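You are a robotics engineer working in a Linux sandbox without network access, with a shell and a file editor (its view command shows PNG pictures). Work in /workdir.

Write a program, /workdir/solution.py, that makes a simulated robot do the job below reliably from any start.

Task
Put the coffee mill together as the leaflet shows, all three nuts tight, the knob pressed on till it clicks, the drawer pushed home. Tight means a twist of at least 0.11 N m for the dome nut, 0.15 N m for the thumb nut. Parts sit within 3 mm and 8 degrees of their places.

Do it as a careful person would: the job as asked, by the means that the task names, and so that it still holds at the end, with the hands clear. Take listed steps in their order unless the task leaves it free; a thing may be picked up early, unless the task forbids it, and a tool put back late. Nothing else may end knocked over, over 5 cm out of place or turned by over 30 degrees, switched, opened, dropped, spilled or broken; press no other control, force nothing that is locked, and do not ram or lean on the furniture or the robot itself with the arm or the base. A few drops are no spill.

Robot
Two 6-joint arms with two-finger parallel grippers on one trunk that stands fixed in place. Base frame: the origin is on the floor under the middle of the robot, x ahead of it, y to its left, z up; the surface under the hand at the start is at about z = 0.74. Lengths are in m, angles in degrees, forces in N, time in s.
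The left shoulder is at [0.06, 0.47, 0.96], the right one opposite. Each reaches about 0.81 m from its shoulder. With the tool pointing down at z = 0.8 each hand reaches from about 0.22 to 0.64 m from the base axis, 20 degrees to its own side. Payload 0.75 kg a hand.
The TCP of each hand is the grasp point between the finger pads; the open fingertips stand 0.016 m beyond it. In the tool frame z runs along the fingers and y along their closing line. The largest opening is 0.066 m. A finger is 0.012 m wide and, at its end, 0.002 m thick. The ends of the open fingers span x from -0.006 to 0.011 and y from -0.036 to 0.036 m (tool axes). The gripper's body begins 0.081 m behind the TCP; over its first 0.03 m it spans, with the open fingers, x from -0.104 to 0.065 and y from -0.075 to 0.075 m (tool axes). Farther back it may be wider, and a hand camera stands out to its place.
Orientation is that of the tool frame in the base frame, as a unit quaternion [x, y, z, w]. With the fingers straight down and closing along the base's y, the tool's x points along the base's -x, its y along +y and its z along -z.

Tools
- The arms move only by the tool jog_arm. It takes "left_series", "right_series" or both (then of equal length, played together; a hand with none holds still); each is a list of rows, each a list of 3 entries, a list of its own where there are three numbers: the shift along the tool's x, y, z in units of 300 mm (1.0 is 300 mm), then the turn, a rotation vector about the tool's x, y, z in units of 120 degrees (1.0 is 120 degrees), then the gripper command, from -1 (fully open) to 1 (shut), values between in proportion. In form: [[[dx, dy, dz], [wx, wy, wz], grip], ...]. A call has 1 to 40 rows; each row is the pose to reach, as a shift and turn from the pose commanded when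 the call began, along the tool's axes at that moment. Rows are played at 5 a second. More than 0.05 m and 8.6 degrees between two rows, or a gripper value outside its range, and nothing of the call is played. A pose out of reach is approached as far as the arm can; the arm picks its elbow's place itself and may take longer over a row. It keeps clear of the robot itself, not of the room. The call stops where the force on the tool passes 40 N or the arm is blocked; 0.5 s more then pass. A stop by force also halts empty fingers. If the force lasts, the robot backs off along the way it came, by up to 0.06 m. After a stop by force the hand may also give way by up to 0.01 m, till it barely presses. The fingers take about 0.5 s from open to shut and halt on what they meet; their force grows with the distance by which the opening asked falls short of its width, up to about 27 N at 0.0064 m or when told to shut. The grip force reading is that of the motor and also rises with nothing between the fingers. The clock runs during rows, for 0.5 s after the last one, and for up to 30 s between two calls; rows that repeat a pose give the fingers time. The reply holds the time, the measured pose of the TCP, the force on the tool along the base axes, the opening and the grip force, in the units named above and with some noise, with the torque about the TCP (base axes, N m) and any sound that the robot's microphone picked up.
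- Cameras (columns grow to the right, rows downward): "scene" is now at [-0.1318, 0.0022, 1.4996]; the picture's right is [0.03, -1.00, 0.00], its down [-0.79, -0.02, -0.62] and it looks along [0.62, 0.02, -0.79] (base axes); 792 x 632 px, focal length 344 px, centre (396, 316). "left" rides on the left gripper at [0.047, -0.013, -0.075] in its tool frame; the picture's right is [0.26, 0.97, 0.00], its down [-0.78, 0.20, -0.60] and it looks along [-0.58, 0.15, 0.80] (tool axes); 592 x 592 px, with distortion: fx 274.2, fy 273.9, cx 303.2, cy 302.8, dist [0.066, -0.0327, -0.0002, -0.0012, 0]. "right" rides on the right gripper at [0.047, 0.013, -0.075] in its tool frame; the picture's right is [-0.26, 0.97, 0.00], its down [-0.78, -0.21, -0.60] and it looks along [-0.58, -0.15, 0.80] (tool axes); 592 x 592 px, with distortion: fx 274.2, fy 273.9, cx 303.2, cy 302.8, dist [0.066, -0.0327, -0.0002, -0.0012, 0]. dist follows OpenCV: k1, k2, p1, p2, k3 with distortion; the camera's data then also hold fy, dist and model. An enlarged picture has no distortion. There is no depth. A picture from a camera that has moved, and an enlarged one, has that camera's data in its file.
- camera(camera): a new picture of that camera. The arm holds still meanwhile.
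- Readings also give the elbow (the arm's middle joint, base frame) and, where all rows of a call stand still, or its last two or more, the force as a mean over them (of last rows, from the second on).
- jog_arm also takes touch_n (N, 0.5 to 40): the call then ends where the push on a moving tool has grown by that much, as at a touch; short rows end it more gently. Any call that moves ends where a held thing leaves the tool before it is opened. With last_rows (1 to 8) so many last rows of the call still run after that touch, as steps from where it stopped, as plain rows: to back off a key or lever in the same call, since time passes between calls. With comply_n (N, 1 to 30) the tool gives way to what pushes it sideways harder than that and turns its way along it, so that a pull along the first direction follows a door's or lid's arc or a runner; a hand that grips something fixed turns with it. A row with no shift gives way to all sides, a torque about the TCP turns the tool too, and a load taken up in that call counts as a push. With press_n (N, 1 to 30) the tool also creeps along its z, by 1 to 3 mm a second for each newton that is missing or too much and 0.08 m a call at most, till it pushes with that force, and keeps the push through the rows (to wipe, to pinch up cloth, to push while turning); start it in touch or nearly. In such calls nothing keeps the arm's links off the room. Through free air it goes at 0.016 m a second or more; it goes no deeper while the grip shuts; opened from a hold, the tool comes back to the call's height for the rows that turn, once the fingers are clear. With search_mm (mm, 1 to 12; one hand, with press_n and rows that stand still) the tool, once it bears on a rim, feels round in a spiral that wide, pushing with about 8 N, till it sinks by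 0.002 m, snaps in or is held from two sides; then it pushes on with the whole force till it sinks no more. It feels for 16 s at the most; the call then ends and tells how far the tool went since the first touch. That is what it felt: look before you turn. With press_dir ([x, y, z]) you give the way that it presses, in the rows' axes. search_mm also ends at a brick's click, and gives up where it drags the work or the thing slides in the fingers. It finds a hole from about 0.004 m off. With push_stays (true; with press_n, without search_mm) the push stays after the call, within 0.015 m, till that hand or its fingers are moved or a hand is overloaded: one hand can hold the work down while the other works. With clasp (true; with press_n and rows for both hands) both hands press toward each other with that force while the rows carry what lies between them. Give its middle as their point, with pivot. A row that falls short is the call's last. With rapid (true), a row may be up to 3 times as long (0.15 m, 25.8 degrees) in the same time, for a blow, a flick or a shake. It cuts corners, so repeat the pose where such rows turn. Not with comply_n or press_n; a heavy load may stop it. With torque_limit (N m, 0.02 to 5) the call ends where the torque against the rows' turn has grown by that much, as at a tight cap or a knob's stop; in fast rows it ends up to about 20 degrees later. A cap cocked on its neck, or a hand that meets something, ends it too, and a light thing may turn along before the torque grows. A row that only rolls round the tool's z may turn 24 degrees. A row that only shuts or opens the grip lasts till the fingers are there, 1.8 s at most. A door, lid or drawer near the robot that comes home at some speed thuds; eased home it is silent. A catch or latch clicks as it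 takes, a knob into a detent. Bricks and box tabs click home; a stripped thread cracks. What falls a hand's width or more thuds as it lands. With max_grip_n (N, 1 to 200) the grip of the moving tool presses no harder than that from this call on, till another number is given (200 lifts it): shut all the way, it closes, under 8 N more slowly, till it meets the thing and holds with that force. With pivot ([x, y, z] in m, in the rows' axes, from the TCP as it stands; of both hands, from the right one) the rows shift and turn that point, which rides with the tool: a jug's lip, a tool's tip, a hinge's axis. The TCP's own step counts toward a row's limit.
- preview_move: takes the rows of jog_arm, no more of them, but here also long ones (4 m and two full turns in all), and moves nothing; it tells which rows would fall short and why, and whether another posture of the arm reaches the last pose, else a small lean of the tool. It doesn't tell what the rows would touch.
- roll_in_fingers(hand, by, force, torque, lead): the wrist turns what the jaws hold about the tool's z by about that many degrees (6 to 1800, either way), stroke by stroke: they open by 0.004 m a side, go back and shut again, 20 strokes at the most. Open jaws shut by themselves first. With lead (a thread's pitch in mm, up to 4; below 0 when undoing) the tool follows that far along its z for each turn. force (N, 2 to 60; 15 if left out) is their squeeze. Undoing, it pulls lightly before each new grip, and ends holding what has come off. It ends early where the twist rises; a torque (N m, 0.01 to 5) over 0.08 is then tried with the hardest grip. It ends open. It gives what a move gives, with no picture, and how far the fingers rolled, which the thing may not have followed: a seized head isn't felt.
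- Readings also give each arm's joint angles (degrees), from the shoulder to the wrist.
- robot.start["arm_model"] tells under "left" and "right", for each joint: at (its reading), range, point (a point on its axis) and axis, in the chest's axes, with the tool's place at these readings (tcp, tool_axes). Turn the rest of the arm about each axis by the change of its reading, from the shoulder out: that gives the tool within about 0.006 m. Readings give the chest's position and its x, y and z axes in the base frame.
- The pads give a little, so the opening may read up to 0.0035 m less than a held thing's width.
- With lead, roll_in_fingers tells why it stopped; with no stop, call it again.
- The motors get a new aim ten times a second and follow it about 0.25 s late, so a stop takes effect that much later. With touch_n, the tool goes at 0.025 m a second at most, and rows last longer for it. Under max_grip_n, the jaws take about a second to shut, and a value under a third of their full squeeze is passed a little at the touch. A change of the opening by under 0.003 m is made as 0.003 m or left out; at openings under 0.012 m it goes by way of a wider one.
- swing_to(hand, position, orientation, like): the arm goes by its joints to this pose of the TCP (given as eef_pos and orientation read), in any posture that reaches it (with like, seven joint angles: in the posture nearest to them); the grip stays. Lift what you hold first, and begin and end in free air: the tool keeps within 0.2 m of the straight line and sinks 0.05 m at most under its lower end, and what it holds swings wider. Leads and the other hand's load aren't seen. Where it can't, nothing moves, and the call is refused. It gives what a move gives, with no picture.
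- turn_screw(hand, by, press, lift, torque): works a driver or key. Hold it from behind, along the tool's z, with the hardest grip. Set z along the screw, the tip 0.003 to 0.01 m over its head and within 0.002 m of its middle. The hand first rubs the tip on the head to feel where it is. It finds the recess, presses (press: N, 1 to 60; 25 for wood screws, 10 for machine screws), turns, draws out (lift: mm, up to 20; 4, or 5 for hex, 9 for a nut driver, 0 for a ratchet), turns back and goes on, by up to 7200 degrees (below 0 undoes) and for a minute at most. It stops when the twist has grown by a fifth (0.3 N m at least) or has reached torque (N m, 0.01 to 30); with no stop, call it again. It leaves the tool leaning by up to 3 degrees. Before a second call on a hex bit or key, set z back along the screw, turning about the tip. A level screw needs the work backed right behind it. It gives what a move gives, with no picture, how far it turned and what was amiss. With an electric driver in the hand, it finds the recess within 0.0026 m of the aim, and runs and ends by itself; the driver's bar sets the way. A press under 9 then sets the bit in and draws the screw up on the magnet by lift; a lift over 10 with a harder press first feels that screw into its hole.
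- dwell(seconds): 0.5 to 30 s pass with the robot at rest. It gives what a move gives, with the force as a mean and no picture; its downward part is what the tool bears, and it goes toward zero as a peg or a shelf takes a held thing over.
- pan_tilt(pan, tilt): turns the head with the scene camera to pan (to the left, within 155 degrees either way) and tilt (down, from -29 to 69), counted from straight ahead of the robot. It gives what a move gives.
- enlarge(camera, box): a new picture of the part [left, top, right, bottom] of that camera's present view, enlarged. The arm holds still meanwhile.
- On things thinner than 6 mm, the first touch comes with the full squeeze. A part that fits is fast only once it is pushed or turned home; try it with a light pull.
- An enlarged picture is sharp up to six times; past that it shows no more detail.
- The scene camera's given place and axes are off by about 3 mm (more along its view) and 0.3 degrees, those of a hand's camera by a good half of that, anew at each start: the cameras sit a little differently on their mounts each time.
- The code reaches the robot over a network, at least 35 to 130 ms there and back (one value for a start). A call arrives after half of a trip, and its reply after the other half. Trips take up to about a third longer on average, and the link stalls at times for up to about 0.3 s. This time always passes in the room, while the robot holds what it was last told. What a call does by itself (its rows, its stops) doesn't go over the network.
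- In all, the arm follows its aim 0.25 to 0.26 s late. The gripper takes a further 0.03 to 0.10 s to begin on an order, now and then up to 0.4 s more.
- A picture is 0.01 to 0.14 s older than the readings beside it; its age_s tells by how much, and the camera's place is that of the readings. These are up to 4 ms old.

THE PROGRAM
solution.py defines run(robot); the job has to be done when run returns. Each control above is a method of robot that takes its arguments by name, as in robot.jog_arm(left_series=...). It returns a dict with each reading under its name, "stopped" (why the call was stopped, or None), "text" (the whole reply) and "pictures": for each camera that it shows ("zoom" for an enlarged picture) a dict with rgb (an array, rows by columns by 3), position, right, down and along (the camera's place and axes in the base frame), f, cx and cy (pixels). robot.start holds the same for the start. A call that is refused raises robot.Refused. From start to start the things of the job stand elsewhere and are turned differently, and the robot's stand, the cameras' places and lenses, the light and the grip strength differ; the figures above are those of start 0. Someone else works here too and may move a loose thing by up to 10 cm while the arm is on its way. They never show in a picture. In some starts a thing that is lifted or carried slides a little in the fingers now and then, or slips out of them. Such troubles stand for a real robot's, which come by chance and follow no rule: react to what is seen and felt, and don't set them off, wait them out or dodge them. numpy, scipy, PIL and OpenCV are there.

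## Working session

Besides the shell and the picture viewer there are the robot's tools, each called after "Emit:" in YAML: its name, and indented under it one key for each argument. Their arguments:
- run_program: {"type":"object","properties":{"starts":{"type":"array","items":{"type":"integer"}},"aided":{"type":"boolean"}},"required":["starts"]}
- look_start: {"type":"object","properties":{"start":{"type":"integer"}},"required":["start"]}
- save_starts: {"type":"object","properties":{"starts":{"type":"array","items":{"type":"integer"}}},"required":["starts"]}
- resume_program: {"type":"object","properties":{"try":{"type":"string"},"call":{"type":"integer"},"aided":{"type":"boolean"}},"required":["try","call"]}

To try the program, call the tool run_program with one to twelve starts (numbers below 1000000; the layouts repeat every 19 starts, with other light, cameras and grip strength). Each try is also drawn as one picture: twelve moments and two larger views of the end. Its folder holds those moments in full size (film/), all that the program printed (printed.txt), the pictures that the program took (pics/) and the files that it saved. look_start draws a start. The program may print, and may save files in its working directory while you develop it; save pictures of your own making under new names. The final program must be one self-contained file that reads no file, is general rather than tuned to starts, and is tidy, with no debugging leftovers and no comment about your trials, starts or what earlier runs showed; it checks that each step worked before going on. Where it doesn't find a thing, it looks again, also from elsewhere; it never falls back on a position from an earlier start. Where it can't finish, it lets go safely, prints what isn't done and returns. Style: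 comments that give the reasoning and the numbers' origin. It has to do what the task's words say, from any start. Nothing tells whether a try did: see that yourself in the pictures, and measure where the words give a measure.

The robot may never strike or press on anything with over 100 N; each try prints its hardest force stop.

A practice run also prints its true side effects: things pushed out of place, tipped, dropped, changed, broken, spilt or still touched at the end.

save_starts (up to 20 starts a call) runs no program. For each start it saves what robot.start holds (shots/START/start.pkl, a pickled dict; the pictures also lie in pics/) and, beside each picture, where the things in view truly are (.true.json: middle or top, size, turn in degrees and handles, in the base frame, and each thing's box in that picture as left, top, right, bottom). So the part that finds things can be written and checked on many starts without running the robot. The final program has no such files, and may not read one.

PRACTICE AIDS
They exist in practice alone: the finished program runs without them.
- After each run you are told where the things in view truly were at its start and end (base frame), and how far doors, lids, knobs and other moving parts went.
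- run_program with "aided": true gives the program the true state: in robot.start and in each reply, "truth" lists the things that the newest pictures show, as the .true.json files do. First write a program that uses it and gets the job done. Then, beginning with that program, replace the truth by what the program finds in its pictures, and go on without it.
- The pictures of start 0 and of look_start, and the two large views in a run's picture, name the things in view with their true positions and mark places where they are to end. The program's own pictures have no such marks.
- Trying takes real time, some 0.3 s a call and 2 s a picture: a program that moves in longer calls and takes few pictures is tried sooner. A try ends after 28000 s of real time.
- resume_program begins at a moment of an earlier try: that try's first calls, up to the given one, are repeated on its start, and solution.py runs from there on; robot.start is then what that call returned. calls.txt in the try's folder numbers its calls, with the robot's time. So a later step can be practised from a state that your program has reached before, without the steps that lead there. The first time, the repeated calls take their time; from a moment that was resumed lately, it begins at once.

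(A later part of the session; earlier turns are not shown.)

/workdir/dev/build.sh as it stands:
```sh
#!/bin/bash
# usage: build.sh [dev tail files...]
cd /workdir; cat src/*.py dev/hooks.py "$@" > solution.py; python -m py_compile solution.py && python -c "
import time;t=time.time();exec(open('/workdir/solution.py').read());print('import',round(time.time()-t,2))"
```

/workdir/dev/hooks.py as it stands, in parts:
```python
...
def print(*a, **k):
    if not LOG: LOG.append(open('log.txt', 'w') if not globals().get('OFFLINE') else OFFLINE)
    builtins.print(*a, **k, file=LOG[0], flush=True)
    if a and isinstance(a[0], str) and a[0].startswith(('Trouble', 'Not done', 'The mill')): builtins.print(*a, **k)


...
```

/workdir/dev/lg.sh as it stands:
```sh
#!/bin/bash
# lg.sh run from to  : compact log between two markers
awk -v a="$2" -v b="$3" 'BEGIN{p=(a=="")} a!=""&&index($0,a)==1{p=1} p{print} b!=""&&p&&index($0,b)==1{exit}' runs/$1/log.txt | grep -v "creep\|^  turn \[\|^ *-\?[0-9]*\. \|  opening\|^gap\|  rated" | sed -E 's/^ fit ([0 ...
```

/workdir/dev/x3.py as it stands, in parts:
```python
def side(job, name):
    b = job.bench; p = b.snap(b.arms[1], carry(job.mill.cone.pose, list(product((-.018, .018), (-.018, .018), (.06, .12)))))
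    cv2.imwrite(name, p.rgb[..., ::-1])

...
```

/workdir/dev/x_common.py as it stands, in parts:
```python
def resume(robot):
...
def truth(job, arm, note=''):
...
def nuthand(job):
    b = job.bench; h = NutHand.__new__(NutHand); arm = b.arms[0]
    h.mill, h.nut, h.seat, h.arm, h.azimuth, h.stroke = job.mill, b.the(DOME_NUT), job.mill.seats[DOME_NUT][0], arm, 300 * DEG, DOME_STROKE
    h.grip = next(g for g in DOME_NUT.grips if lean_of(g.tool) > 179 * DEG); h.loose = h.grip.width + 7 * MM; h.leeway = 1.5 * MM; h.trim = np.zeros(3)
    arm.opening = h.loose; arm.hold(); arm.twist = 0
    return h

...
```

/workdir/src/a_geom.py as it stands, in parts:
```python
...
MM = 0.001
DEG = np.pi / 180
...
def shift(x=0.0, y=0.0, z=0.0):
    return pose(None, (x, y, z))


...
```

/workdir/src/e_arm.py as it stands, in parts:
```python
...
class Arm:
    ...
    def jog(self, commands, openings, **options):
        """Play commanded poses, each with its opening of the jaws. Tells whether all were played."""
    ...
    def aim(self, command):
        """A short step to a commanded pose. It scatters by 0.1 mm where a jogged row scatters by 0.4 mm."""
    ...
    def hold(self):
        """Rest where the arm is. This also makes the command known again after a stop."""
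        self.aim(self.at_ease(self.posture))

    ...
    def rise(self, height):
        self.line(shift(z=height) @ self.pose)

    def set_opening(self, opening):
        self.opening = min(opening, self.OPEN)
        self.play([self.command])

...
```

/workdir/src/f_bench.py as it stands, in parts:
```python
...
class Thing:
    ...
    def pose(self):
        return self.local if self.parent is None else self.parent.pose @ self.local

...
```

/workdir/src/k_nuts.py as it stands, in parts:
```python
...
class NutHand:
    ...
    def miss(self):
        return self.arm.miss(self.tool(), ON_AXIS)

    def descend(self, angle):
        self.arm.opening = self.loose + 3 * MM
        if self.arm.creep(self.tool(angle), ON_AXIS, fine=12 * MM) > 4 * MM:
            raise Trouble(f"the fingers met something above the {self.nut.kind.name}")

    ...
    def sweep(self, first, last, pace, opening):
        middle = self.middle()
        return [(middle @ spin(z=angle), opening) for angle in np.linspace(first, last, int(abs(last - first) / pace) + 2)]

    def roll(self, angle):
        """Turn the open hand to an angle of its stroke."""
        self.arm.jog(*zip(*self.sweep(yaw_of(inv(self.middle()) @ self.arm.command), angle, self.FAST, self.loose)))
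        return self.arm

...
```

```bash
cd /workdir; bash dev/lg.sh 041_start1 "=== s11" "=== s12" 170 | grep -v "^ *fit\|^ *$" | head -150
```

```text
=== s11 at call 743 t 1118.5 cpu 157
plan dome nut right 0.75 tilt 20 20
F99 c746 t1128 dome:0.89(350)
F100 c750 t1132 dome:0.88(353)
pick dome nut right miss [ 2.4 -0. -1.8] [ 0.1 0.6 -0.2]
F101 c757 t1139 dome:0.89(276)
F102 c760 t1142 case:0.97(162)/1.00(96) crank:0.88(333)/0.74(288) collar:0.98(60)/0.75(135) dome:0.89(104)/0.95(276) thumb:0.00(0)/0.00(0) thumb:0.86(44)/0.93(159) 
F103 c767 t1150 case:0.99(152)/1.00(65) crank:0.86(354)/0.66(288) collar:0.98(56)/0.73(119) dome:0.91(104)/0.92(277) thumb:0.00(0)/0.00(0) thumb:1.00(20)/0.96(75) 
height dome nut [ 0.7 -0.5 24.3] 0.2 0
gate [ 0.2 0.4 -1.1]
left 0.4 [2.8 4.6 6.4]
F104 c782 t1164 case:0.99(137)/1.00(27) crank:0.82(358)/0.53(210) collar:0.98(57)/0.78(109) dome:0.94(103)/0.90(272) thumb:0.73(11)/0.00(0) thumb:0.00(2)/0.90(10) 
height dome nut [0.6 0.1 6.2] 0.2 0
height dome nut [0.6 0.1 6.2] 0.2 0
F105 c787 t1171 case:0.97(162)/0.42(24) crank:0.83(287)/0.65(113) collar:1.00(56)/0.84(62) dome:0.96(121)/0.92(352) thumb:0.00(2)/0.00(0) thumb:0.96(25)/0.85(140) 
 TRUE dome nut [ -1.4 -0.2 169. ] yaw 19 tilt 1 | mine [ -1. -0.7 169.7] -7 
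height dome nut [-0.2 -0.2 6.7] 0.7 0
=== dome_on at call 787 t 1171.7 cpu 171
hold 2.8 left 300 -90 70 0.015
F106 c791 t1183 case:0.95(226)/1.00(33) crank:0.80(273)/0.69(86) collar:0.86(51)/0.71(114) dome:0.84(122)/0.85(348) thumb:0.84(74)/0.00(0) thumb:0.92(60)/0.00(0) 
 TRUE dome nut [ -1.4 -0.2 169. ] yaw 19 tilt 1 | mine [ -1. 0.1 170.1] -10 
height dome nut [-0.2 0.1 7. ] 0.0 0
crank seen 0 117 11
F107 c803 t1194 case:0.97(191)/0.83(18) crank:0.87(305)/0.58(77) collar:0.94(51)/0.79(43) dome:0.95(151)/0.86(338) thumb:0.81(68)/0.00(0) thumb:0.00(1)/0.00(0) 
 TRUE dome nut [ -1.4 -0.2 169. ] yaw 19 tilt 1 | mine [ -1. -0.4 169.9] -11 
height dome nut [-0.1 -0.1 6.8] 0.0 0
crank left 247
hand [ 0.1 -0.9 7.8] trim [ 0. -0.6 4.7]
turn -0.01 idle -0.0 23.1 [ 1.4 -3. -2. ] 43
crank seen 357 107 12
F108 c810 t1205 case:0.98(193)/0.89(18) crank:0.83(302)/0.49(82) collar:0.87(63)/0.75(67) dome:0.97(153)/0.88(339) thumb:0.91(92)/0.00(0) thumb:0.00(2)/0.00(0) 
 TRUE dome nut [ -0.8 0.6 169. ] yaw -68 tilt 1 | mine [ -0.5 -0.3 169.9] -13 
height dome nut [-0.2 -0. 6.9] 0.0 0
crank left 245
hand [-0. 0.7 2.9] trim [ 0. -0.1 6. ]
turn 0.06 idle 0.01 22.9 [ 13.5 -19.7 3.6] 44
crank seen 279 103 12
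F109 c817 t1217 case:0.97(195)/0.83(18) crank:0.76(327)/0.67(103) collar:0.88(66)/0.64(39) dome:0.97(153)/0.88(339) thumb:0.87(107)/0.00(0) thumb:0.00(2)/0.00(0) 
 TRUE dome nut [ -0.2 1.4 169. ] yaw -156 tilt 1 | mine [ 0.7 0.5 170.2] -94 
height dome nut [ 0.3 -0.3 7.1] 0.0 0
crank left 164
hand [0.8 0.6 2.3] trim [0.5 0.2 6. ]
turn 0.03 idle -0.01 22.9 [ 8. -9.7 1.3] 44
crank seen 279 17 8
crank seen 282 87 -2
F110 c826 t1233 case:1.00(206)/0.25(8) crank:0.84(210)/0.75(92) collar:0.94(79)/0.78(51) dome:0.97(150)/0.87(341) thumb:0.93(89)/0.00(0) thumb:0.88(86)/0.00(0) 
 TRUE dome nut [ 1.4 0.2 169. ] yaw 118 tilt 1 | mine [ 1.8 -0.8 169.5] -174 
height dome nut [ 0.2 -0.1 6.6] 0.0 0
crank left 84
hand [ 0.4 0.2 -2.5] trim [0.7 0.3 4.5]
turn 0.04 idle -0.02 22.9 [ 0.3 -1. 0.5] 41
crank seen 333 43 18
F111 c833 t1244 case:0.97(197)/0.60(15) crank:0.88(139)/0.66(116) collar:0.96(81)/0.59(46) dome:0.97(148)/0.88(339) thumb:0.91(106)/0.00(0) thumb:1.00(15)/0.00(0) 
 TRUE dome nut [ 1.4 0.2 168. ] yaw 35 tilt 1 | mine [ 2.1 -0.9 169.6] 158 
height dome nut [0.1 0.1 6.7] 0.0 0
crank left 55
hand [-1.2 -0.6 -2.3] trim [-0. -0.1 3.1]
turn 0.02 idle 0.01 23.1 [-4.6 7.3 -0.3] 27
crank seen 321 44 13
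F112 c840 t1255 case:0.97(203)/0.69(13) crank:0.93(101)/0.79(131) collar:0.90(77)/0.61(57) dome:0.95(146)/0.87(340) thumb:0.88(106)/0.00(0) thumb:0.82(11)/0.00(0) 
 TRUE dome nut [ 1. -2. 168.] yaw -20 tilt 1 | mine [ 1.2 -2.7 169.6] 117 
height dome nut [-0.1 -0. 6.7] 0.0 0
crank left 15
hand [-0.4 -0.9 -6.9] trim [-0.3 -0.6 -1. ]
turn 0.08 idle -0.02 22.2 [ 0.8 -0.4 7.1] 7
crank seen 0 47 10
F113 c847 t1265 case:0.98(206)/0.94(16) crank:0.86(117)/0.73(142) collar:0.87(85)/0.53(75) dome:0.92(146)/0.88(341) thumb:0.91(106)/0.00(0) thumb:0.96(27)/0.00(0) 
 TRUE dome nut [ 1. -2. 168.] yaw -35 tilt 1 | mine [ 1.3 -2.7 169.5] 117 
height dome nut [-0.1 0.1 6.7] 0.0 0
crank left 15
hand [-0.6 0.9 -3.6] trim [-0.6 -0.1 -3.1]
turn 0.06 idle -0.06 22.9 [ 0.4 -0.8 7.7] 7
crank seen 0 42 12
F114 c854 t1275 case:0.97(204)/0.89(19) crank:0.84(92)/0.69(125) collar:0.92(87)/0.53(64) dome:0.95(148)/0.88(340) thumb:0.88(108)/0.00(0) thumb:0.95(21)/0.00(0) 
 TRUE dome nut [ 1. -2. 168.] yaw -48 tilt 1 | mine [ 1.2 -2.7 169.4] 114 
height dome nut [-0.1 0.1 6.6] 0.0 0
crank left 11
hand [ 0.5 1. -0.3] trim [-0.4 0.5 -3.3]
turn 0.04 idle -0.02 23.1 [ 4.9 -9.4 6.3] 5
crank seen 0 40 6
F115 c861 t1286 case:0.98(201)/0.78(18) crank:0.89(82)/0.63(114) collar:0.93(88)/0.68(62) dome:0.96(149)/0.89(342) thumb:0.94(108)/0.00(0) thumb:0.93(15)/0.00(0) 
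 TRUE dome nut [ 1. -2. 168.] yaw -58 tilt 1 | mine [ 1.3 -2.4 169.4] 112 
height dome nut [-0.1 0.1 6.6] 0.0 0
crank left 9
F116 c863 t1295 case:0.88(187) crank:0.77(207) collar:0.96(46) dome:0.85(87) thumb:0.97(61) thumb:0.90(70) 
height dome nut [-0.1 0.1 6.6] 0.0 0
hand [ 1. 0.3 -1.2] trim [ 0.2 0.7 -4. ]
turn -0.04 idle -0.07 31.0 [-0.1 0.7 1. ] -44
hand [-0.2 -0.3 0.7] trim [ 0.1 0.5 -3.6]
turn -0.02 idle -0.03 30.8 [ 1.9 -2.7 2.9] -43
hand [0. 0. 0.6] trim [ 0.1 0.5 -3.2]
turn -0.03 idle -0.04 31.0 [-2.1 3.8 0.4] -43
F117 c882 t1341 case:0.99(164)/1.00(29) crank:0.61(33)/0.40(75) collar:0.90(80)/0.88(49) dome:0.95(148)/0.88(338) thumb:0.87(97)/0.00(0) thumb:0.81(36)/0.87(155) 
 TRUE dome nut [ 1.8 -2.6 167. ] yaw -148 tilt 2 | mine [ 1.8 -3.2 168. ] 111 
height dome nut [-0.3 0.2 5. ] 0.0 0
hand [ 0.1 -1.5 -1.4] trim [ 0.2 -0.3 -4. ]
turn -0.01 idle -0.02 30.8 [-6.9 9.3 -2.1] -43
hand [0.7 0.8 0.3] trim [ 0.6 0.1 -3.9]
turn -0.01 idle -0.06 31.2 [-10.2 13.8 -2.3] -44
hand [-0.6 0.3 0.1] trim [ 0.2 0.3 -3.8]
 [890 jog_arm] stopped in row 15 (left hand): the torque grew by the amount asked; the commanded pose is now the measured one stopped in row 15 (left hand): the torque gr
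turn inf idle -0.06 19.1 [-0.7 -1.5 4. ] -5
F118 c894 t1376 case:0.96(209)/0.57(35) crank:0.89(66)/0.87(112) collar:0.90(87)/0.61(57) dome:0.97(147)/0.89(340) thumb:0.94(108)/0.00(0) thumb:0.00(0)/0.00(0) 
 TRUE dome nut [ 0.8 -0.6 165. ] yaw -23 tilt 1 | mine [ 1. -1.5 166.6] 108 
height dome nut [0. 0.2 3.5] 0.0 0
hand [ 0.6 -0.3 11.7] trim [0.6 0.1 3.2]
 [896 jog_arm] stopped in row 8 (left hand): the torque grew by the amount asked; the commanded pose is now the measured one stopped in row 8 (left hand): the torque grew
turn inf idle -0.04 21.8 [-5.8 9.4 -3.5] -32
hand [0.5 0.1 4.8] trim [0.9 0.2 6. ]
 [900 jog_arm] stopped in row 11 (left hand): the torque grew by the amount asked; the commanded pose is now the measured one stopped in row 11 (left hand): the torque gr
turn inf idle -0.01 22.4 [ 4.1 -6.2 1.9] -24
F119 c904 t1391 case:0.98(208)/1.00(40) crank:0.70(33)/0.62(71) collar:0.89(75)/0.84(45) dome:0.95(154)/0.87(343) thumb:0.82(115)/0.00(0) thumb:0.79(29)/0.96(139) 
 TRUE dome nut [ 1.3 -3.4 165. ] yaw -48 tilt 2 | mine [ 1.4 -3.2 166.7] 109 
height dome nut [-0.2 0.1 3.5] 0.0 0
height dome nut [-0.2 0.1 3.5] 0.0 0
hand [-0.8 -0.9 -6.8] trim [ 0.4 -0.3 1.9]
turn 0.01 idle 0.02 31.2 [-7.9 11.7 -0.8] -43
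hand [-0. 0.6 -7.3] trim [ 0.4 0. -2.5]
turn 0.04 idle -0.02 31.0 [-7.3 9.9 -2.1] -43
hand [-0.4 0.3 -1.4] trim [ 0.2 0.2 -3.3]
 [912 jog_arm] stopped in row 15 (left hand): the torque grew by the amount asked; the commanded pose is now the measured one stopped in row 15 (left hand): the torque gr
turn inf idle -0.04 22.7 [ 3.9 -6.8 5.3] -13
F120 c916 t1429 case:0.96(212)/1.00(35) crank:0.95(38)/0.48(81) collar:0.91(88)/0.78(78) dome:0.99(146)/0.91(340) thumb:0.85(115)/0.00(0) thumb:0.00(0)/0.00(0) 
 TRUE dome nut [ 1.3 -3.4 164. ] yaw 48 tilt 2 | mine [ 1.8 -3.4 165.4] 108 
height dome nut [-0.1 0.1 2.2] 0.0 0
hand [-0.1 0.1 1.9] trim [ 0.1 0.2 -2.2]
 [918 jog_arm] stopped in row 14 (left hand): the torque grew by the amount asked; the commanded pose is now the measured one stopped in row 14 (left hand): the torque gr
turn inf idle -0.02 22.4 [-4. 4.9 1.4] -16
hand [-0.4 -0.4 3.2] trim [-0.1 -0. -0.3]
 [922 jog_arm] stopped in row 5 (left hand): the torque grew by the amount asked; the commanded pose is now the measured one stopped in row 5 (left hand): the torque grew
turn inf idle 0.01 22.9 [-3.7 6.5 0.8] -39
F121 c926 t1446 case:1.00(158)/1.00(21) crank:0.72(36)/0.58(76) collar:0.81(84)/0.84(55) dome:0.95(155)/0.87(340) thumb:0.89(91)/0.00(0) thumb:0.89(37)/0.91(141) 
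 TRUE dome nut [ 1.8 -2.6 164. ] yaw 40 tilt 2 | mine [ 2.2 -3.2 165.2] 105 
height dome nut [-0. -0.1 2.2] 0.0 0
crank seen 3 27 5
crank seen 3 85 7
F122 c934 t1459 case:0.99(228)/0.00(8) crank:0.85(135)/0.65(74) collar:0.87(76)/0.69(52) dome:0.94(148)/0.90(340) thumb:0.91(93)/0.00(0) thumb:0.89(89)/0.00(0) 
 TRUE dome nut [ 1.3 -3.4 164. ] yaw 42 tilt 2 | mine [ 1.4 -4. 164.7] 106 
height dome nut [-0. 0.1 1.7] 0.0 0
crank left -87
hand [0.9 0.5 0.2] trim [ 0.4 0.3 -0.2]
turn -0.08 idle -0.01 23.1 [ 7. -11.2 6.5] -43
crank seen 24 51 8
F123 c941 t1471 case:0.99(206)/0.60(20) crank:0.90(163)/0.66(114) collar:0.84(90)/0.76(66) dome:0.95(151)/0.90(341) thumb:0.92(113)/0.00(0) thumb:1.00(24)/0.00(0) 
 TRUE dome nut [ 1.8 -2.6 164. ] yaw 128 tilt 2 | mine [ 2.3 -3.4 165. ] 129 
height dome nut [-0.1 0.1 2. ] 0.0 0
crank left -64
hand [-0.9 0. 1.2] trim [-0.1 0.3 0.5]
turn -0.03 idle -0.01 22.9 [ 7.4 -9.4 2.7] -32
crank seen 48 16 10
```

```bash
cd /workdir; cat src/j_mill.py
```

```text
# ---------------------------------------------------------------- fitting the parts

SHAFT_TIP, BRIDGE = 0.112, 0.029  # above the cone burr's foot; the hopper's bridge above its foot
NEAR = 0.015  # from this far above a close fit, the descent can still mend what a look has shown


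class Seat:
    """Where a part sits on its parent, and the way there in mm above that place: where it first meets
    something (entry), from where on the fit is close (snug), from where it may be let go (slack), and
    where it then comes to rest. It fits after each turn by period, or any way round."""

    def __init__(self, parent, place, entry, snug, slack, rest=0, period=0):
        self.parent, self.local, self.period = parent, shift(*np.array(place) * MM), period * DEG
        self.entry, self.snug, self.slack, self.rest = np.array([entry, snug, slack, rest]) * MM

    def pose(self, height=0.0):
        return self.parent.pose @ self.local @ shift(z=height)

    def nearest(self, goal, p):
        """The twin of goal that is least turned from p."""
        yaw = yaw_of(inv(goal) @ p)
        return goal @ spin(z=yaw - wrap(yaw, self.period) if self.period else yaw)

    def height(self, thing):
        """How far a part is above the seat; infinite if it is beside it or askew."""
        local = inv(self.pose()) @ thing.pose
        print('height', thing.kind.name, local[:3, 3] / MM, round(lean_of(local) / DEG, 1), round(wrap(yaw_of(local), self.period or 1e-6) / DEG))  # dev
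        return local[2, 3] if norm(local[:2, 3]) < 3 * MM and lean_of(local) < 12 * DEG else np.inf

    def assume(self, thing, height):
        """Take a part to be that far above the seat."""
        thing.parent, thing.local = self.parent, inv(self.parent.pose) @ self.nearest(self.pose(height), thing.pose)


class Mill:
    """Puts parts into their seats."""

    def __init__(self, hands):
        self.hands, self.bench = hands, hands.bench
        self.case, self.cone, self.crank = case, cone, crank = [self.bench.the(kind) for kind in (CASE, CONE, CRANK)]
        self.seats = {CONE: [Seat(case, (0, 0, 60), 12, 12, 6)],
                      RING: [Seat(case, (0, 0, 72), 100, 8, 4, period=90)],
                      HOPPER: [Seat(case, (0, 0, 80), 63, 13, 6, period=180)],
                      THUMB_NUT: [Seat(case, (x, 0, 84), 9, 9, 8, 6) for x in (-70, 70)],
                      BUSH: [Seat(case, (0, 0, 109), 63, 9, 5)],
                      SPRING: [Seat(cone, (0, 0, 67), 45, 36, 10, 2)],
                      COLLAR: [Seat(cone, (0, 0, 83), 29, 20, 8)],
                      CRANK: [Seat(cone, (0, 0, 92), 20, 11, 6, period=90)],
                      DOME_NUT: [Seat(cone, (0, 0, 102), 10, 10, 9, 7)],
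                      KNOB: [Seat(crank, (72, 0, 10), 15, 15, 10, 2)]}

    # -------- measuring

    def doubts(self, *more):
        doubts = [Doubt(self.case, 2.5, (0.5, 0.5, 0.8), carry(self.case.pose, [0, 0, 0.09]))]
        cranked = self.crank.parent is self.cone
        if self.cone.parent is self.case:
            # The shaft has play in its bearing; it leans less once the bush holds it.
            lean = 0.5 if self.bench.the(BUSH).parent is self.case else 1.5
            doubts.append(Doubt(self.cone, (0.1, 0.1, 0.3), (lean, lean, 4 * cranked)))
        if cranked:
            doubts.append(Doubt(self.crank, 0.3, (0.7, 0.7, 0)))
        return list({doubt.thing: doubt for doubt in doubts + list(more)}.values())

    def see(self, arm, points, *doubts):
        """Measure the mill in a whole picture and one enlarged round the points. It counts only if the
        case is in it. Tells what share of each thing's edges was found."""
        before = {thing: thing.local for thing in self.bench.things}
        found = self.bench.measure([self.bench.snap(arm), self.bench.snap(arm, points)], self.doubts(*doubts))
        if found[self.case] < 0.45:
            for thing, local in before.items():
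                thing.local = local
            raise Trouble("the case is not where it was seen")
        return found

    def line_up(self, thing, target):
        """Measure a held part and the mill in the same pictures, so that the arm's errors drop out."""
        near = carry(target, list(product((-0.015, 0.015), repeat=3)))
        for _ in range(2):
            before = thing.local
            if self.see(thing.parent, np.vstack([thing.corners, near]), self.hands.held_doubt(thing))[thing] > 0.5:
                return
            thing.local = before
            if not self.hands.see_held(thing):
                raise Trouble(f"the {thing.kind.name} has slipped in the fingers")

    def views(self, point, arm=None):
        """Yields an arm whose camera is on a point: the given one as it stands, then each from above."""
        seen = arm is not None
        if seen:
            yield arm
        for arm in sorted(self.bench.arms, key=lambda arm: norm(arm.links.shoulder - point)):
            tool = self.bench.viewpoint(arm, point, 0.07, tilt=10 * DEG)
            if tool is not None:
                self.bench.travel(arm, tool)
                seen = True
                yield arm
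        if not seen:
            raise Trouble("no hand gets a view of the mill")

    def sits(self, thing, seat, arm=None):
        """Whether a part has come to rest in its seat. One that sticks on the way counts as loose again."""
        height = np.clip((inv(seat.pose()) @ thing.pose)[2, 3], 0, seat.slack)
        for arm in self.views(carry(seat.pose(), thing.kind.shape.middle * UP), arm):
            seat.assume(thing, (height + min(height, seat.rest)) / 2)
            doubt = Doubt(thing, (0.5, 0.5, 2), (1.5, 1.5, 3 if seat.period else 0))
            support = self.see(arm, thing.corners, doubt)[thing]
            self.compare(thing)  # dev
            if support > 0.5:
                if seat.height(thing) < seat.rest + 3 * MM:
                    return True
                thing.attach(None)
                return False
        thing.parent = thing.local = None
        raise Trouble(f"the {thing.kind.name} is not to be seen in its place")

    # -------- fitting

    def lower(self, thing, seat, goal, **options):
        return thing.parent.creep(seat.nearest(goal, thing.pose) @ inv(thing.local), thing.local[:3, 3], **options)

    def approach(self, thing, seat):
        """Line a held part up and lower it to just above its close fit. Tells whether it got there."""
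        self.line_up(thing, seat.pose(seat.entry))
        if seat.entry > seat.snug + NEAR:
            # First the bore goes over the shaft's tip, wherever that leans.
            tip = pose(seat.pose(), carry(self.cone.pose, [0, 0, SHAFT_TIP - BRIDGE * (thing.kind is HOPPER)]))
            self.lower(thing, seat, tip, fine=12 * MM, pace=3 * MM, exact=1.2 * MM)
            if thing.kind is BUSH:
                # Its bore is narrow, so it follows the shaft past the shoulders of the square.
                self.lower(thing, seat, pose(tip, carry(self.cone.pose, [0, 0, 0.088])), fine=np.inf, pace=3 * MM, gain=0.3)
        return self.lower(thing, seat, seat.pose(seat.snug + NEAR), fine=10 * MM, pace=3 * MM) < 5 * MM

    def thread(self, thing, seat, aside):
        """Lower a held part into the close fit, aiming that far aside along the camera's view, in which
        direction the pictures are least sure."""
        aside = shift(*aside * unit((thing.pose[:3, 3] - (thing.parent.pose @ thing.parent.mount)[:3, 3]) * [1, 1, 0]))
        self.lower(thing, seat, aside @ seat.pose(seat.snug + 2 * MM), exact=0.7 * MM)
        print('gate', offset(thing.pose, aside @ seat.pose(seat.snug))[:3] / MM)  # dev
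        # Once it is guided, the part decides where the hand goes.
        left = self.lower(thing, seat, aside @ seat.pose(seat.rest - MM), fine=np.inf, pace=max(seat.snug / 10, 2 * MM), gain=0.2)
        print('left', round(left / MM, 1), thing.parent.force)  # dev

    def offer(self, thing, seat):
        """Fetch a part and bring it into its seat, as far as it goes without force. Tells the arm."""
        def look():
            self.line_up(thing, seat.pose())
            seat.height(thing)  # dev
            x, y, z = (inv(seat.pose()) @ thing.pose)[:3, 3]
            return np.hypot(x, y), z

        above = seat.entry + LEAD_IN
        plan = self.hands.fetch(thing, Target(twins(seat.pose(), seat.period), above))
        arm, near = plan.arm, False
        self.bench.travel(arm, shift(z=above) @ plan.goal @ inv(thing.local))
        for attempt, aside in enumerate(np.array([0, 0, 1, -1, 0, 1.5, -1.5]) * MM):
            if not near and self.approach(thing, seat):
                near = look()[1] > seat.snug
            if near:
                self.thread(thing, seat, aside)
            miss, height = look()
            # A part that sticks in the chamfer is helped by feeling round. The knob would swing the crank away.
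            if seat.slack < height < seat.snug + 2 * MM and miss < 1.5 * MM and attempt and thing.kind not in (CRANK, KNOB):
                arm.press(-UP, 8, search_mm=2)
                miss, height = look()
            if seat.height(thing) < seat.slack:
                return arm
            # Measured at the rim, the miss is known best, so the next try goes by that look.
            near = height < seat.snug + 5 * MM and miss < 5 * MM
            arm.hold()
            arm.rise(0.028 if near else above + 0.01 - height)
            if thing is self.crank and near and attempt and miss < 1.5 * MM:
                # It rides on the square. Its hole has 15 degrees of play, so three turns cover all.
                self.cone.local = self.cone.local @ spin(z=30 * DEG)
        raise Trouble(f"the {thing.kind.name} does not go into its place")

    def put_in(self, thing, seat):
        if thing.parent is seat.parent and self.sits(thing, seat):
            return
        for _ in range(3):
            if thing is self.crank and thing.local is not None:
                self.see_square()
            arm = self.offer(thing, seat)
            self.hands.release(thing, seat.parent)
            if self.sits(thing, seat, arm):
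                return
        raise Trouble(f"the {thing.kind.name} sticks above its place")

    def add(self, kind):
        self.put_in(self.bench.the(kind), self.seats[kind][0])

    def see_square(self):
        """Find out how the square on the shaft is turned."""
        arm = next(self.views(carry(self.cone.pose, [0, 0, 0.098])))
        self.see(arm, carry(self.cone.pose, SQUARE.corners * [4, 4, 1]))
        picture = self.bench.snap(arm, carry(self.cone.pose, SQUARE.corners))
        turns = [spin(z=angle * DEG) for angle in range(-45, 45, 3)]
        evidence = self.bench.evidence(picture, SQUARE, [self.cone.pose @ turn for turn in turns], self.cone)
        self.cone.local = self.cone.local @ turns[evidence.argmax()]
        self.compare(self.cone)  # dev

    def see_crank(self, views):
        """Find out how far the shaft has turned with the crank on it; the shaft leans toward the crank.
        A finger may hide the crank, so views are added till one direction stands out."""
        turns, evidence = np.array([spin(z=angle * DEG) for angle in range(0, 360, 3)]), 0
        for arm in views:
            places = self.case.pose @ turns @ self.cone.local @ self.crank.local
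            evidence = evidence + self.bench.evidence(self.bench.snap(arm), CRANK.shape, places, self.crank)
            rivals = np.roll(evidence, -evidence.argmax())[7:-6]
            print('crank seen', evidence.argmax() * 3, round(evidence.max()), round(rivals.max()))  # dev
            if evidence.max() > max(rivals.max(), 0) + 25:
                break
        self.cone.local = turns[evidence.argmax()] @ self.cone.local
        return arm

    def find_crank(self, arm=None):
        """The same from above, for when the crank may have swung."""
        return self.see_crank(self.views(carry(self.cone.pose, [0, 0, SHAFT_TIP + 0.02]), arm))

    # -------- the knob

    def press_knob(self):
        """Put the knob on the crank's pin and press it till it clicks. The shut fingertips press on its
        top: in the jaws it would be held askew and bind."""
        def clicked():
            return any(sound in arm.heard for arm in self.bench.arms for sound in ("snap", "click"))

        knob, seat, arm = self.bench.the(KNOB), self.seats[KNOB][0], None
        if knob.parent is self.crank:
            arm = self.find_crank()
        else:
            for each in self.bench.arms:
                each.heard = ""
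            self.put_in(knob, seat)
        for _ in range(3):
            if clicked():
                break
            plan = self.hands.plan(knob, None, Target([knob.pose], grips=KNOB_PRESSES))
            if plan is None:
                raise Trouble("no hand can press on the knob")
            arm, tool = plan.arm, plan.grip.tool
            self.bench.travel(arm, shift(z=HOVER) @ plan.goal @ tool)
            if self.see(arm, knob.corners, Doubt(knob, (0.5, 0.5, 2), (1, 1, 0)))[knob] < 0.5:
                raise Trouble("the knob is not where it was seen")
            arm.opening = 0.0
            arm.creep(knob.pose @ tool, TIPS, fine=10 * MM, pace=3 * MM)
            # Push fits take up to 30 N.
            for force in (15, 22, 30):
                if not clicked():
                    arm.press(-UP, force)
                    print('pressed', force, (inv(seat.pose()) @ arm.pose)[:3, 3] / MM, clicked())  # dev
            self.bench.retreat(arm, HOVER)
            arm.set_opening(arm.OPEN)
            arm = self.find_crank(arm)
        if not self.sits(knob, seat, arm):
            raise Trouble("the knob is not on its pin")
        if not clicked():
            print("The knob has borne 30 N, but no click was heard.")

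    # -------- the drawer

    def drawer_at(self, distance, height=0.0):
        """The drawer's pose that far out from home."""
        return self.case.pose @ DRAWER_HOME @ shift(y=-distance, z=height)

    def drawer_out(self):
        local = inv(self.drawer_at(0)) @ self.bench.the(DRAWER).pose
        print('drawer', local[:3, 3] / MM, rotvec(local) / DEG)  # dev
        return -local[1, 3]

    def drawer_entering(self, depth, aside=0, height=0, yaw=0, dip=0):
        """The drawer's pose with its far end that deep in the opening, aside of its middle and above
        its floor (mm), and turned and dipped about that end (degrees)."""
        end = self.drawer_at(-depth * MM, height * MM) @ standing(aside * MM, 0, 0, yaw * DEG)
        return end @ spin(x=-dip * DEG) @ shift(y=-DRAWER_DEPTH)

    def back_out(self, drawer):
        """Draw the held drawer out of the opening, if it is in there, so that it can be lifted."""
        x, y, z = (inv(self.drawer_entering(-10)) @ drawer.pose)[:3, 3]
        if y > 0 and abs(x) < 0.03 and z < 0.03:
            # It jams if its front hangs low.
            drawer.parent.rise(max(3 * MM - z, 0))
            drawer.parent.line(shift(*-self.case.pose[:3, 1] * (y + 0.012)) @ drawer.parent.pose, 0.05)

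    def insert_drawer(self, arm):
        """Hold the drawer by its sides and put it into the opening, till the fingers are near the case.

        It has only 0.7 mm of room on each side. So it comes turned by 6 degrees, which puts one corner 6 mm
        ahead. That corner enters well inside the opening; then the drawer goes sideways to the opening's
        edge, which lines the other corner up. It also comes with its far end dipped by 4 degrees, because
        the hand sinks by up to 5 mm on the way in."""
        def place(depth, aside=0, height=1.0, yaw=0, dip=4):
            return self.drawer_entering(depth, aside * side, height, yaw * side, dip) @ inv(drawer.local)

        def move(tool, way, point=None, **options):
            point = carry(drawer.local, [0, DRAWER_DEPTH, 0]) if point is None else point
            arm.creep(tool, point, self.case.pose[:3, :3] @ unit(way), **options)
            self.drawer_out()  # dev

        def look():
            self.line_up(drawer, self.drawer_at(0))
            self.compare(drawer)  # dev
            return (DRAWER_DEPTH - self.drawer_out()) / MM

        drawer, run_up, last = self.bench.the(DRAWER), DRAWER_RUN_UP / MM, (DRAWER_DEPTH - DRAWER_LEFT) / MM
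        start = shift(y=-last * MM - DRAWER_RUN_UP, z=DRAWER_RUN_UP)
        self.hands.fetch(drawer, Target([self.drawer_entering(last)], also=[start], grips=DRAWER_GRIPS, arms=[arm]))
        # With this corner ahead, straightening the drawer takes back some of the tilt that the swing gives the hand.
        side = -np.sign(carry(inv(self.case.pose), arm.links.shoulder)[0] * drawer_slant(arm, self.case.pose))
        print('slant', drawer_slant(arm, self.case.pose), side)  # dev
        for _ in range(3):
            self.bench.travel(arm, place(-run_up, -2.5, run_up - 5, 6))
            look()
            # The leading corner comes down on the ledge before the opening, where the camera sees both.
            move(place(-6.5, -2.5, 1.5, 6), (0, 1, -1), exact=MM)
            look()
            move(place(0, -2.5, 1, 6), (0, 1, 0), swing=True)
            move(place(0.5, 1.3, 1, 6), (side, 0, 0), pace=1.5 * MM, swing=True)
            move(place(17, 1, 1, 3), (0, 1, 0), pace=3 * MM, gain=0.4, swing=True)
            arm.hold()
            # Now the opening guides the far end and the drawer swings in the pads, so it is the pads that are
            # steered; from here the drawer is measured 2 mm too high. One that is stuck pushes the case
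            # along, so its depth is looked at after each stretch.
            before, depth = 3, look()
            while before + 4 < depth < last - 5:
                move(place(min(depth + 14, last), height=3, dip=0), (0, 1, 0), PAD, pace=3 * MM, gain=0.4, swing=True)
                arm.hold()
                before, depth = depth, look()
            if depth > last - 8:
                return self.hands.release(drawer, self.case)
            self.back_out(drawer)
        raise Trouble("the drawer does not go into the opening")

    def push_drawer(self):
        """Put the drawer in and push it home."""
        def look():
            if self.see(arm, drawer.corners, Doubt(drawer, (0.5, 3, 0.7), (1.5, 0.3, 0.7)))[drawer] < 0.45:
                drawer.parent = drawer.local = None
                raise Trouble("the drawer is not in the opening")
            self.compare(drawer)  # dev
            return self.drawer_out()

        drawer = self.bench.the(DRAWER)
        self.bench.face_case()
        arm = min(self.bench.arms, key=lambda arm: drawer_effort(arm, self.case.pose[None])[0])
        if drawer.parent is not self.case:
            self.insert_drawer(arm)
        # The hand is aimed past home, as its joints give. The case then slides before anything is forced.
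        for beyond in (2 * MM, 4 * MM, 6 * MM):
            before = shift(y=-self.drawer_out() - 0.012)
            plan = self.hands.plan(drawer, None, Target([self.drawer_at(0)], 0.01, [before], DRAWER_PUSHES, [arm]))
            if plan is None:
                raise Trouble("no hand can push the drawer")
            tool, ahead = plan.grip.tool, self.case.pose[:3, 1]
            arm.opening = plan.grip.width + 16 * MM
            self.bench.travel(arm, shift(z=HOVER) @ self.drawer_at(0) @ before @ tool)
            arm.creep(self.drawer_at(look() + 0.012) @ tool, fine=0, pace=4 * MM)
            arm.creep(self.drawer_at(-beyond) @ tool, way=ahead, pace=4 * MM, swing=True)
            drawer.local = DRAWER_HOME
            arm.line(shift(*-0.015 * ahead + 0.01 * UP) @ arm.pose, 0.05)
            self.bench.retreat(arm, HOVER)
            if look() < 1.5 * MM:
                return
        raise Trouble("the drawer does not go home")
```

```bash
cd /workdir; cat src/e_arm.py
```

```text
# ---------------------------------------------------------------- arms

class Linkage:
    """Kinematics of one arm: waist, shoulder, elbow and a ball wrist (roll, pitch, roll)."""

    JOINTS = [0, 1, 3, 4, 5, 6]  # the third of the seven readings is a dummy

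    def __init__(self, model, chest):
        at = np.array(model["at"]) * DEG
        points = np.array(model["point"]) + chest
        self.shoulder = points[1]
        self.upper = norm(points[3] - points[1])
        self.fore = norm(points[5] - points[3])
        self.hand = norm(np.array(model["tcp"]) + chest - points[5])
        # The upper arm is cranked forward by this angle.
        self.crank = np.arctan2(norm((points[3] - points[1])[:2]), (points[3] - points[1])[2]) - at[1]
        # The left arm counts its turning joints the other way round.
        way = np.sign(model["axis"][0][2])
        self.signs = np.array([way, 1, 1, way, 1, way])
        self.limits = np.array(model["range"])[self.JOINTS].T * DEG

    def frames(self, q):
        """Poses of the forearm, from the elbow along z, and of the tool."""
        q = q * self.signs
        waist = rot((0, 0, q[0]))
        elbow = self.shoulder + waist @ rot((0, q[1] + self.crank, 0))[:, 2] * self.upper
        fore = waist @ rot((0, q[1] + q[2], 0))
        tool = fore @ rot((0, 0, q[3])) @ rot((0, q[4], 0)) @ rot((0, 0, q[5]))
        return pose(fore, elbow), pose(tool, elbow + fore[:, 2] * self.fore + tool[:, 2] * self.hand)

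    def forward(self, q):
        return self.frames(q)[1]

    def inverse(self, tools):
        """Joint angles for any array of tool poses, elbow up and forearm least rolled; NaN out of reach."""
        x, y, z = np.moveaxis(tools[..., :3, 3] - tools[..., :3, 2] * self.hand - self.shoulder, -1, 0)
        span = np.sqrt(x * x + y * y + z * z)
        span = np.where((span > 0.1) & (span < self.upper + self.fore), span, np.nan)
        lift = np.arccos((self.upper ** 2 + span ** 2 - self.fore ** 2) / (2 * self.upper * span))
        elbow = np.arccos((span ** 2 - self.upper ** 2 - self.fore ** 2) / (2 * self.upper * self.fore)) + self.crank
        waist, shoulder = np.arctan2(y, x), np.arctan2(np.hypot(x, y), z) - lift - self.crank
        rest = about(1, -shoulder - elbow) @ about(2, -waist) @ tools[..., :3, :3]
        roll = wrap(np.arctan2(rest[..., 1, 2], rest[..., 0, 2]), np.pi)
        rest = about(2, -roll) @ rest
        pitch, turn = np.arctan2(rest[..., 0, 2], rest[..., 2, 2]), np.arctan2(rest[..., 1, 0], rest[..., 1, 1])
        return np.stack([waist, shoulder, elbow, roll, pitch, turn], -1) * self.signs

    def margin(self, q):
        """How far the posture is from the joints' ends, a stretched elbow and a straight wrist. Near a
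        straight wrist the robot may choose the posture with the forearm turned over."""
        ends = np.minimum(q - self.limits[0], self.limits[1] - q).min(-1) - DEG
        return np.min([ends, q[..., 2] - self.crank - 6 * DEG, q[..., 4] - 12 * DEG, 85 * DEG - abs(q[..., 3])], 0)


class Arm:
    """One arm. pose and posture are the true ones, as far as the calibration knows them."""

    ROW_SHIFT, ROW_TURN = 0.045, 8 * DEG  # just under the robot's limits for one row
    OPEN = 0.066
    SHOULDER = np.array([0, -1, 0, 0, 0, 0])  # the change of posture that raises the whole arm
    # How far the command has to lead each joint before it follows, backward and forward
    # (measured by stepping each joint). The shoulder also sags under the arm's weight.
    STICKING = np.array([[-0.12, -2.0, -0.6, -0.15, -0.3, -0.15], [0.12, -0.35, 0.05, 0.1, 0.1, 0.15]]) * DEG
    FIRM = 8  # N; in a free descent the joints' friction alone reads as 4 to 7 N
    WOUND_UP = 0.022  # the waist and the wrist are soft: this far ahead, the command pushes with about 11 N
    parent = None

    def __init__(self, robot, side):
        start = robot.start
        self.robot, self.side = robot, side
        self.links = Linkage(start["arm_model"][side], np.array(start["chest position"]))
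        self.zero = np.zeros(6)  # true joint angles less the read ones
        self.heard = ""  # the sounds that the replies have told of
        self.note(start)
        self.command, self.opening = self.read.copy(), self.OPEN
        self.lens = Picture(start["pictures"][side])
        self.given_mount = inv(self.read) @ self.lens.given
        self.mount = self.fit_mount(self.lens)

    def fit_mount(self, picture):
        """The camera's true place on the hand, from the fingers' edges. It is given about 2 mm off."""
        spread = np.array([2 * MM] * 3 + [0.17 * DEG] * 3)
        sights = [Sight(picture, FINGER, lambda x, at=at: inv(nudged(self.given_mount, x)) @ at, solid=False)
                  for _, at in self.pieces(np.eye(4), self.gap)[:2]]
        return nudged(self.given_mount, refine(sights, search(sights, np.zeros(6), np.diag(spread)), spread)[0])

    def note(self, reply):
        side = self.side
        self.joints = np.array(reply[side + "_joint angles"])[Linkage.JOINTS] * DEG
        self.gap, self.force = reply[side + "_finger_gap"], np.array(reply[side + "_wrist_force"])
        self.torque = np.array(reply[side + "_torque"])
        self.heard += "".join(line for line in reply["text"].splitlines() if "heard" in line)
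        self.settle(pose(Rotation.from_quat(reply[side + "_orientation"]).as_matrix(), reply[side + "_eef_pos"]))

    def settle(self, read):
        self.read = read
        self.pose = self.local = self.corrected(read, self.joints, self.zero)
        # The pose is given more finely than the joint angles.
        exact, rough = self.links.inverse(self.pose), self.joints + self.zero
        self.posture = exact if np.abs(exact - rough).max() < DEG else rough

    def corrected(self, read, joints, zero):
        return self.links.forward(joints + zero) @ inv(self.links.forward(joints)) @ read

    @staticmethod
    def pieces(tool, gap):
        """The fingers and the hand, as (shape, pose)."""
        return [(FINGER, tool @ np.diag([1, side, 1, 1]) @ shift(y=gap / 2)) for side in (1, -1)] + [(HAND, tool)]

    def body(self, q, gap):
        """The same with the forearm, in a posture."""
        forearm, tool = self.links.frames(q)
        return self.pieces(tool, gap) + [(FOREARM, forearm)]

    def strain(self, tools):
        """How awkward each tool pose is; infinite out of reach. The arm errs most along the line from
        its shoulder, the more the farther it is stretched, so the jaws had best close across that line."""
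        q = self.links.inverse(tools) - self.zero
        bend, margin = q[..., 2] - self.links.crank, self.links.margin(q)
        strain = (np.maximum(50 * DEG - bend, 0) / (25 * DEG)) ** 2 + (q[..., 3] / (50 * DEG)) ** 2 \
            + (np.maximum(35 * DEG - q[..., 4], 0) / (20 * DEG)) ** 2 + (q[..., 5] / (110 * DEG)) ** 2
        return np.where(margin > DEG, strain + (np.maximum(10 * DEG - margin, 0) / (4 * DEG)) ** 2, np.inf)

    def reach(self, tool):
        q = self.links.inverse(tool)
        if not self.links.margin(q - self.zero) > 0:
            raise Trouble(f"the {self.side} hand cannot reach there")
        return q

    # -------- moves

    def jog(self, commands, openings, **options):
        """Play commanded poses, each with its opening of the jaws. Tells whether all were played."""
        moves = [inv(self.command) @ command for command in commands]
        rows = [[(m[:3, 3] / 0.3).round(7).tolist(), (rotvec(m) / (120 * DEG)).round(7).tolist(),
                 float(np.clip(1 - 2 * opening / self.OPEN, -1, 1))] for m, opening in zip(moves, openings)]
        reply = self.robot.jog_arm(**{self.side + "_series": rows}, **options)
        self.note(reply)
        self.command, self.opening = commands[-1], openings[-1]
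        self.twist, self.stopped = -self.torque @ self.pose[:3, 2], reply["stopped"] or ""
        if self.stopped or "out of reach" in reply["text"]:
            self.hold()
            return False
        return True

    def play(self, commands, **options):
        """The same for any number of poses, with rows added where a step is too long."""
        poses = []
        for goal in commands:
            last = poses[-1] if poses else self.command
            step = offset(last, goal)
            poses += between(last, goal, int(max(norm(step[:3]) / self.ROW_SHIFT, norm(step[3:]) / self.ROW_TURN)) + 1)
        return all(self.jog(poses[first:first + 40], [self.opening] * 40, **options) for first in range(0, len(poses), 40))

    def press(self, way, force, **options):
        """Push along way with a force for a moment, then ease off."""
        self.jog([self.command] * 6, [self.opening] * 6, press_n=force, press_dir=(way @ self.command[:3, :3]).tolist(), **options)
        self.hold()

    def aim(self, command):
        """A short step to a commanded pose. It scatters by 0.1 mm where a jogged row scatters by 0.4 mm."""
        self.command = command
        try:
            reply = self.robot.swing_to(
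                hand=self.side, position=command[:3, 3].tolist(), like=np.insert(self.links.inverse(command) / DEG, 2, 0).tolist(),
                orientation=Rotation.from_matrix(command[:3, :3]).as_quat().tolist())
        except self.robot.Refused as refusal:
            raise Trouble(f"the {self.side} arm refuses a step ({refusal})") from None
        self.note(reply)
        return not reply["stopped"]

    def at_ease(self, q):
        """The command under which the arm stays in a posture and presses on nothing."""
        return self.links.forward(q - self.zero + self.STICKING.mean(0))

    def hold(self):
        """Rest where the arm is. This also makes the command known again after a stop."""
        self.aim(self.at_ease(self.posture))

    def follow(self, postures, speed=0.2):
        """Pass through the postures, setting off and arriving gently: the soft joints would swing."""
        postures = np.array([self.posture, *postures])
        poses = [self.links.forward(q) for q in postures]
        steps = [offset(a, b) for a, b in zip(poses, poses[1:])]
        # A turn of one radian takes as long as 0.28 m of way.
        length = np.r_[0, np.cumsum([max(norm(s[:3]), 0.28 * norm(s[3:]), 1e-6) for s in steps])]
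        rows = int(length[-1] / speed * 5) + 4
        pace = np.minimum(np.minimum(np.arange(rows) + 0.5, rows - np.arange(rows) - 0.5), 3.5)
        marks = np.r_[0, np.cumsum(pace)] / pace.sum() * length[-1]
        path = np.array([np.interp(marks, length, joint) for joint in postures.T]).T
        change = np.diff(path, axis=0)
        share = np.minimum(np.abs(change) / np.abs(change).max(1, keepdims=True).clip(1e-9) * 5, 1)
        lead = np.where(change > 0, self.STICKING[1], self.STICKING[0]) * share
        if not self.play([self.links.forward(q) for q in path[1:] + lead - self.zero]):
            raise Trouble(f"the {self.side} arm was stopped on its way")

    def line(self, goal, speed=0.1):
        """Go straight to a tool pose, or as far toward it as the arm reaches."""
        postures = self.links.inverse(np.array(between(self.pose, goal, 12)))
        self.follow(postures[np.cumprod(self.links.margin(postures - self.zero) > 0) > 0], speed)

    def rise(self, height):
        self.line(shift(z=height) @ self.pose)

    def set_opening(self, opening):
        self.opening = min(opening, self.OPEN)
        self.play([self.command])

    def push(self, way):
        """How far the command is ahead of the tool along way: friction, and what the tool presses on."""
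        return (self.command[:3, 3] - self.read[:3, 3]) @ way

    def miss(self, goal, point):
        """What is missing for a point of the tool to be where it is at the goal."""
        return carry(goal, point) - carry(self.pose, point)

    def step(self, move, turn, point, swing):
        """A short step of a point of the tool. A joint that turns back first sticks. The shoulder sticks
        for up to 2 degrees, so it waits instead, and the wrist makes up for it by a slight tilt. With swing,
        the elbow waits as well. The waist sticks for 0.1 degrees either way, which is added."""
        here, changes = self.links.forward(self.posture), self.posture + 1e-4 * np.eye(6)
        rates = np.array([offset(here @ shift(*point), self.links.forward(q) @ shift(*point)) for q in changes]).T / 1e-4
        # 0.1 mm off the place counts as much as 0.5 degrees of tilt.
        weights = np.repeat([1 / (0.1 * MM), 1 / (0.5 * DEG)], 3)
        rates, wanted = rates * weights[:, None], np.r_[move, turn] * weights
        change = np.linalg.solve(rates, wanted)
        if swing or change[1] < 0 and move[2] < -0.5 * MM:
            change = np.linalg.lstsq(rates * [1, 0, not swing, 1, 1, 1], wanted, rcond=None)[0]
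        command, way = self.links.inverse(self.command), np.sign(change[0])
        slack = max(0.08 * DEG - way * (command - self.links.inverse(self.read))[0], 0)
        change[0] += way * slack * min(abs(change[0]) / (0.03 * DEG), 1)
        return self.aim(self.links.forward(command + change))

    def creep(self, goal, point=PAD, way=-UP, fine=18 * MM, pace=2 * MM, gain=0.5, exact=np.inf, swing=False):
        """Bring a point of the tool to its place at the goal along way, and tell how far short it stopped.

        The arm is only exact while it keeps going one way in even steps, so the last, fine part of the
        way goes at that pace. Each step mends a share (gain) of the sideways miss. On the last 3 mm the
        steps shorten while that miss is more than exact. On a level way the shoulder and the elbow stick
        for 6 mm and more; swing does without them, for a way across the line from the shoulder."""
        lefts, lead = [], self.links.inverse(self.command) - self.links.inverse(self.read)
        if way[2] < -0.5 and lead[1] < -1.1 * DEG:
            # The shoulder would stick till its command has come round.
            self.aim(self.links.forward(self.links.inverse(self.command) + self.SHOULDER * (lead[1] + 0.7 * DEG)))
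        for _ in range(80):
            miss = self.miss(goal, point)
            left = miss @ way
            across, turn = miss - left * way, offset(self.pose, goal)[3:]
            print('   creep', (miss / MM).round(1), (offset(self.pose, goal)[3:] / DEG).round(1), 'lead', (self.command[:3, 3] - self.read[:3, 3]) / MM, 'f', self.force)  # dev
            waiting = left < 3 * MM and norm(across) > exact and left > -MM
            if left < 0.4 * pace and not waiting:
                break
            lefts.append((left, self.push(way)))
            # Something is in the way when the command runs ahead while the tool stands still.
            stalled = any(old - left < 1.2 * MM and lefts[-1][1] - push > 2.5 * MM for old, push in lefts[-7:])
            if stalled and (self.push(way) > self.WOUND_UP if swing else self.force @ -way > self.FIRM):
                break
            if left > fine + 6 * MM and not swing:
                move = way * min(left - fine, 18 * MM) + 0.9 * across
                pivot = self.command[:3, 3] + self.pose[:3, :3] @ point
                moved = self.play(between(self.command, nudged(self.command, np.r_[move, 0.8 * turn], pivot), 2))
            else:
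                moved = self.step(way * (0.6 * MM if waiting else pace) + gain * across, 0.8 * gain * turn, point, swing)
            if not moved:
                self.hold()
                break
        return self.miss(goal, point) @ way
```

```bash
cd /workdir; cat > dev/x4.py <<'E'

def stroke(job, h, first, last, limit=None, pace=12):
    arm = h.roll(first * DEG)
    for _ in range(2):
        if abs(h.miss()[2]) > h.leeway:
            if h.miss()[2] > 0: arm.rise(h.miss()[2] + 0.012)
            h.descend(first * DEG); h.roll(first * DEG)
    arm.set_opening(0)
    arm.jog(*zip(*h.sweep(first * DEG, last * DEG, pace * DEG, 0.0)), **({'torque_limit': limit} if limit else {}))
    stopped = arm.stopped[:30]; tw = arm.twist
    arm.set_opening(h.loose)
    truth(job, arm, f'{first}->{last} twist {tw:.2f} {stopped} |')
    return bool(stopped)

def run(robot):
    job = resume(robot); h = nuthand(job); b = job.bench; holder = b.arms[1]; holder.opening = 0.028
    for _ in range(2): stroke(job, h, -44, 44, 0.25)
    builtins.print('holder grips and lifts'); holder.hold(); z = holder.pose[2, 3]
    holder.jog([holder.command], [0.0], max_grip_n=10); holder.jog([holder.command] * 3, [0.0] * 3); truth(job, h.arm, f'gripped {holder.gap / MM:.1f}')
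    for k in range(3):
        holder.aim(shift(z=0.005) @ holder.command)
        truth(job, h.arm, f'lift {(holder.pose[2, 3] - z) / MM:.1f} {holder.force}')
        if k: stroke(job, h, -44, 44, 0.25)
    side(job, 'side0.png')
    holder.opening = 0.028; holder.hold(); holder.jog([holder.command], [0.028], max_grip_n=200)
    builtins.print('undo')
    for _ in range(6): stroke(job, h, 44, -44)
    for _ in range(10):
        if stroke(job, h, -44, 44, 0.25): break
    stroke(job, h, -44, 44, 0.25)
E
bash dev/build.sh dev/blob.py dev/x_common.py dev/x4.py
```

```text
(no output)
```

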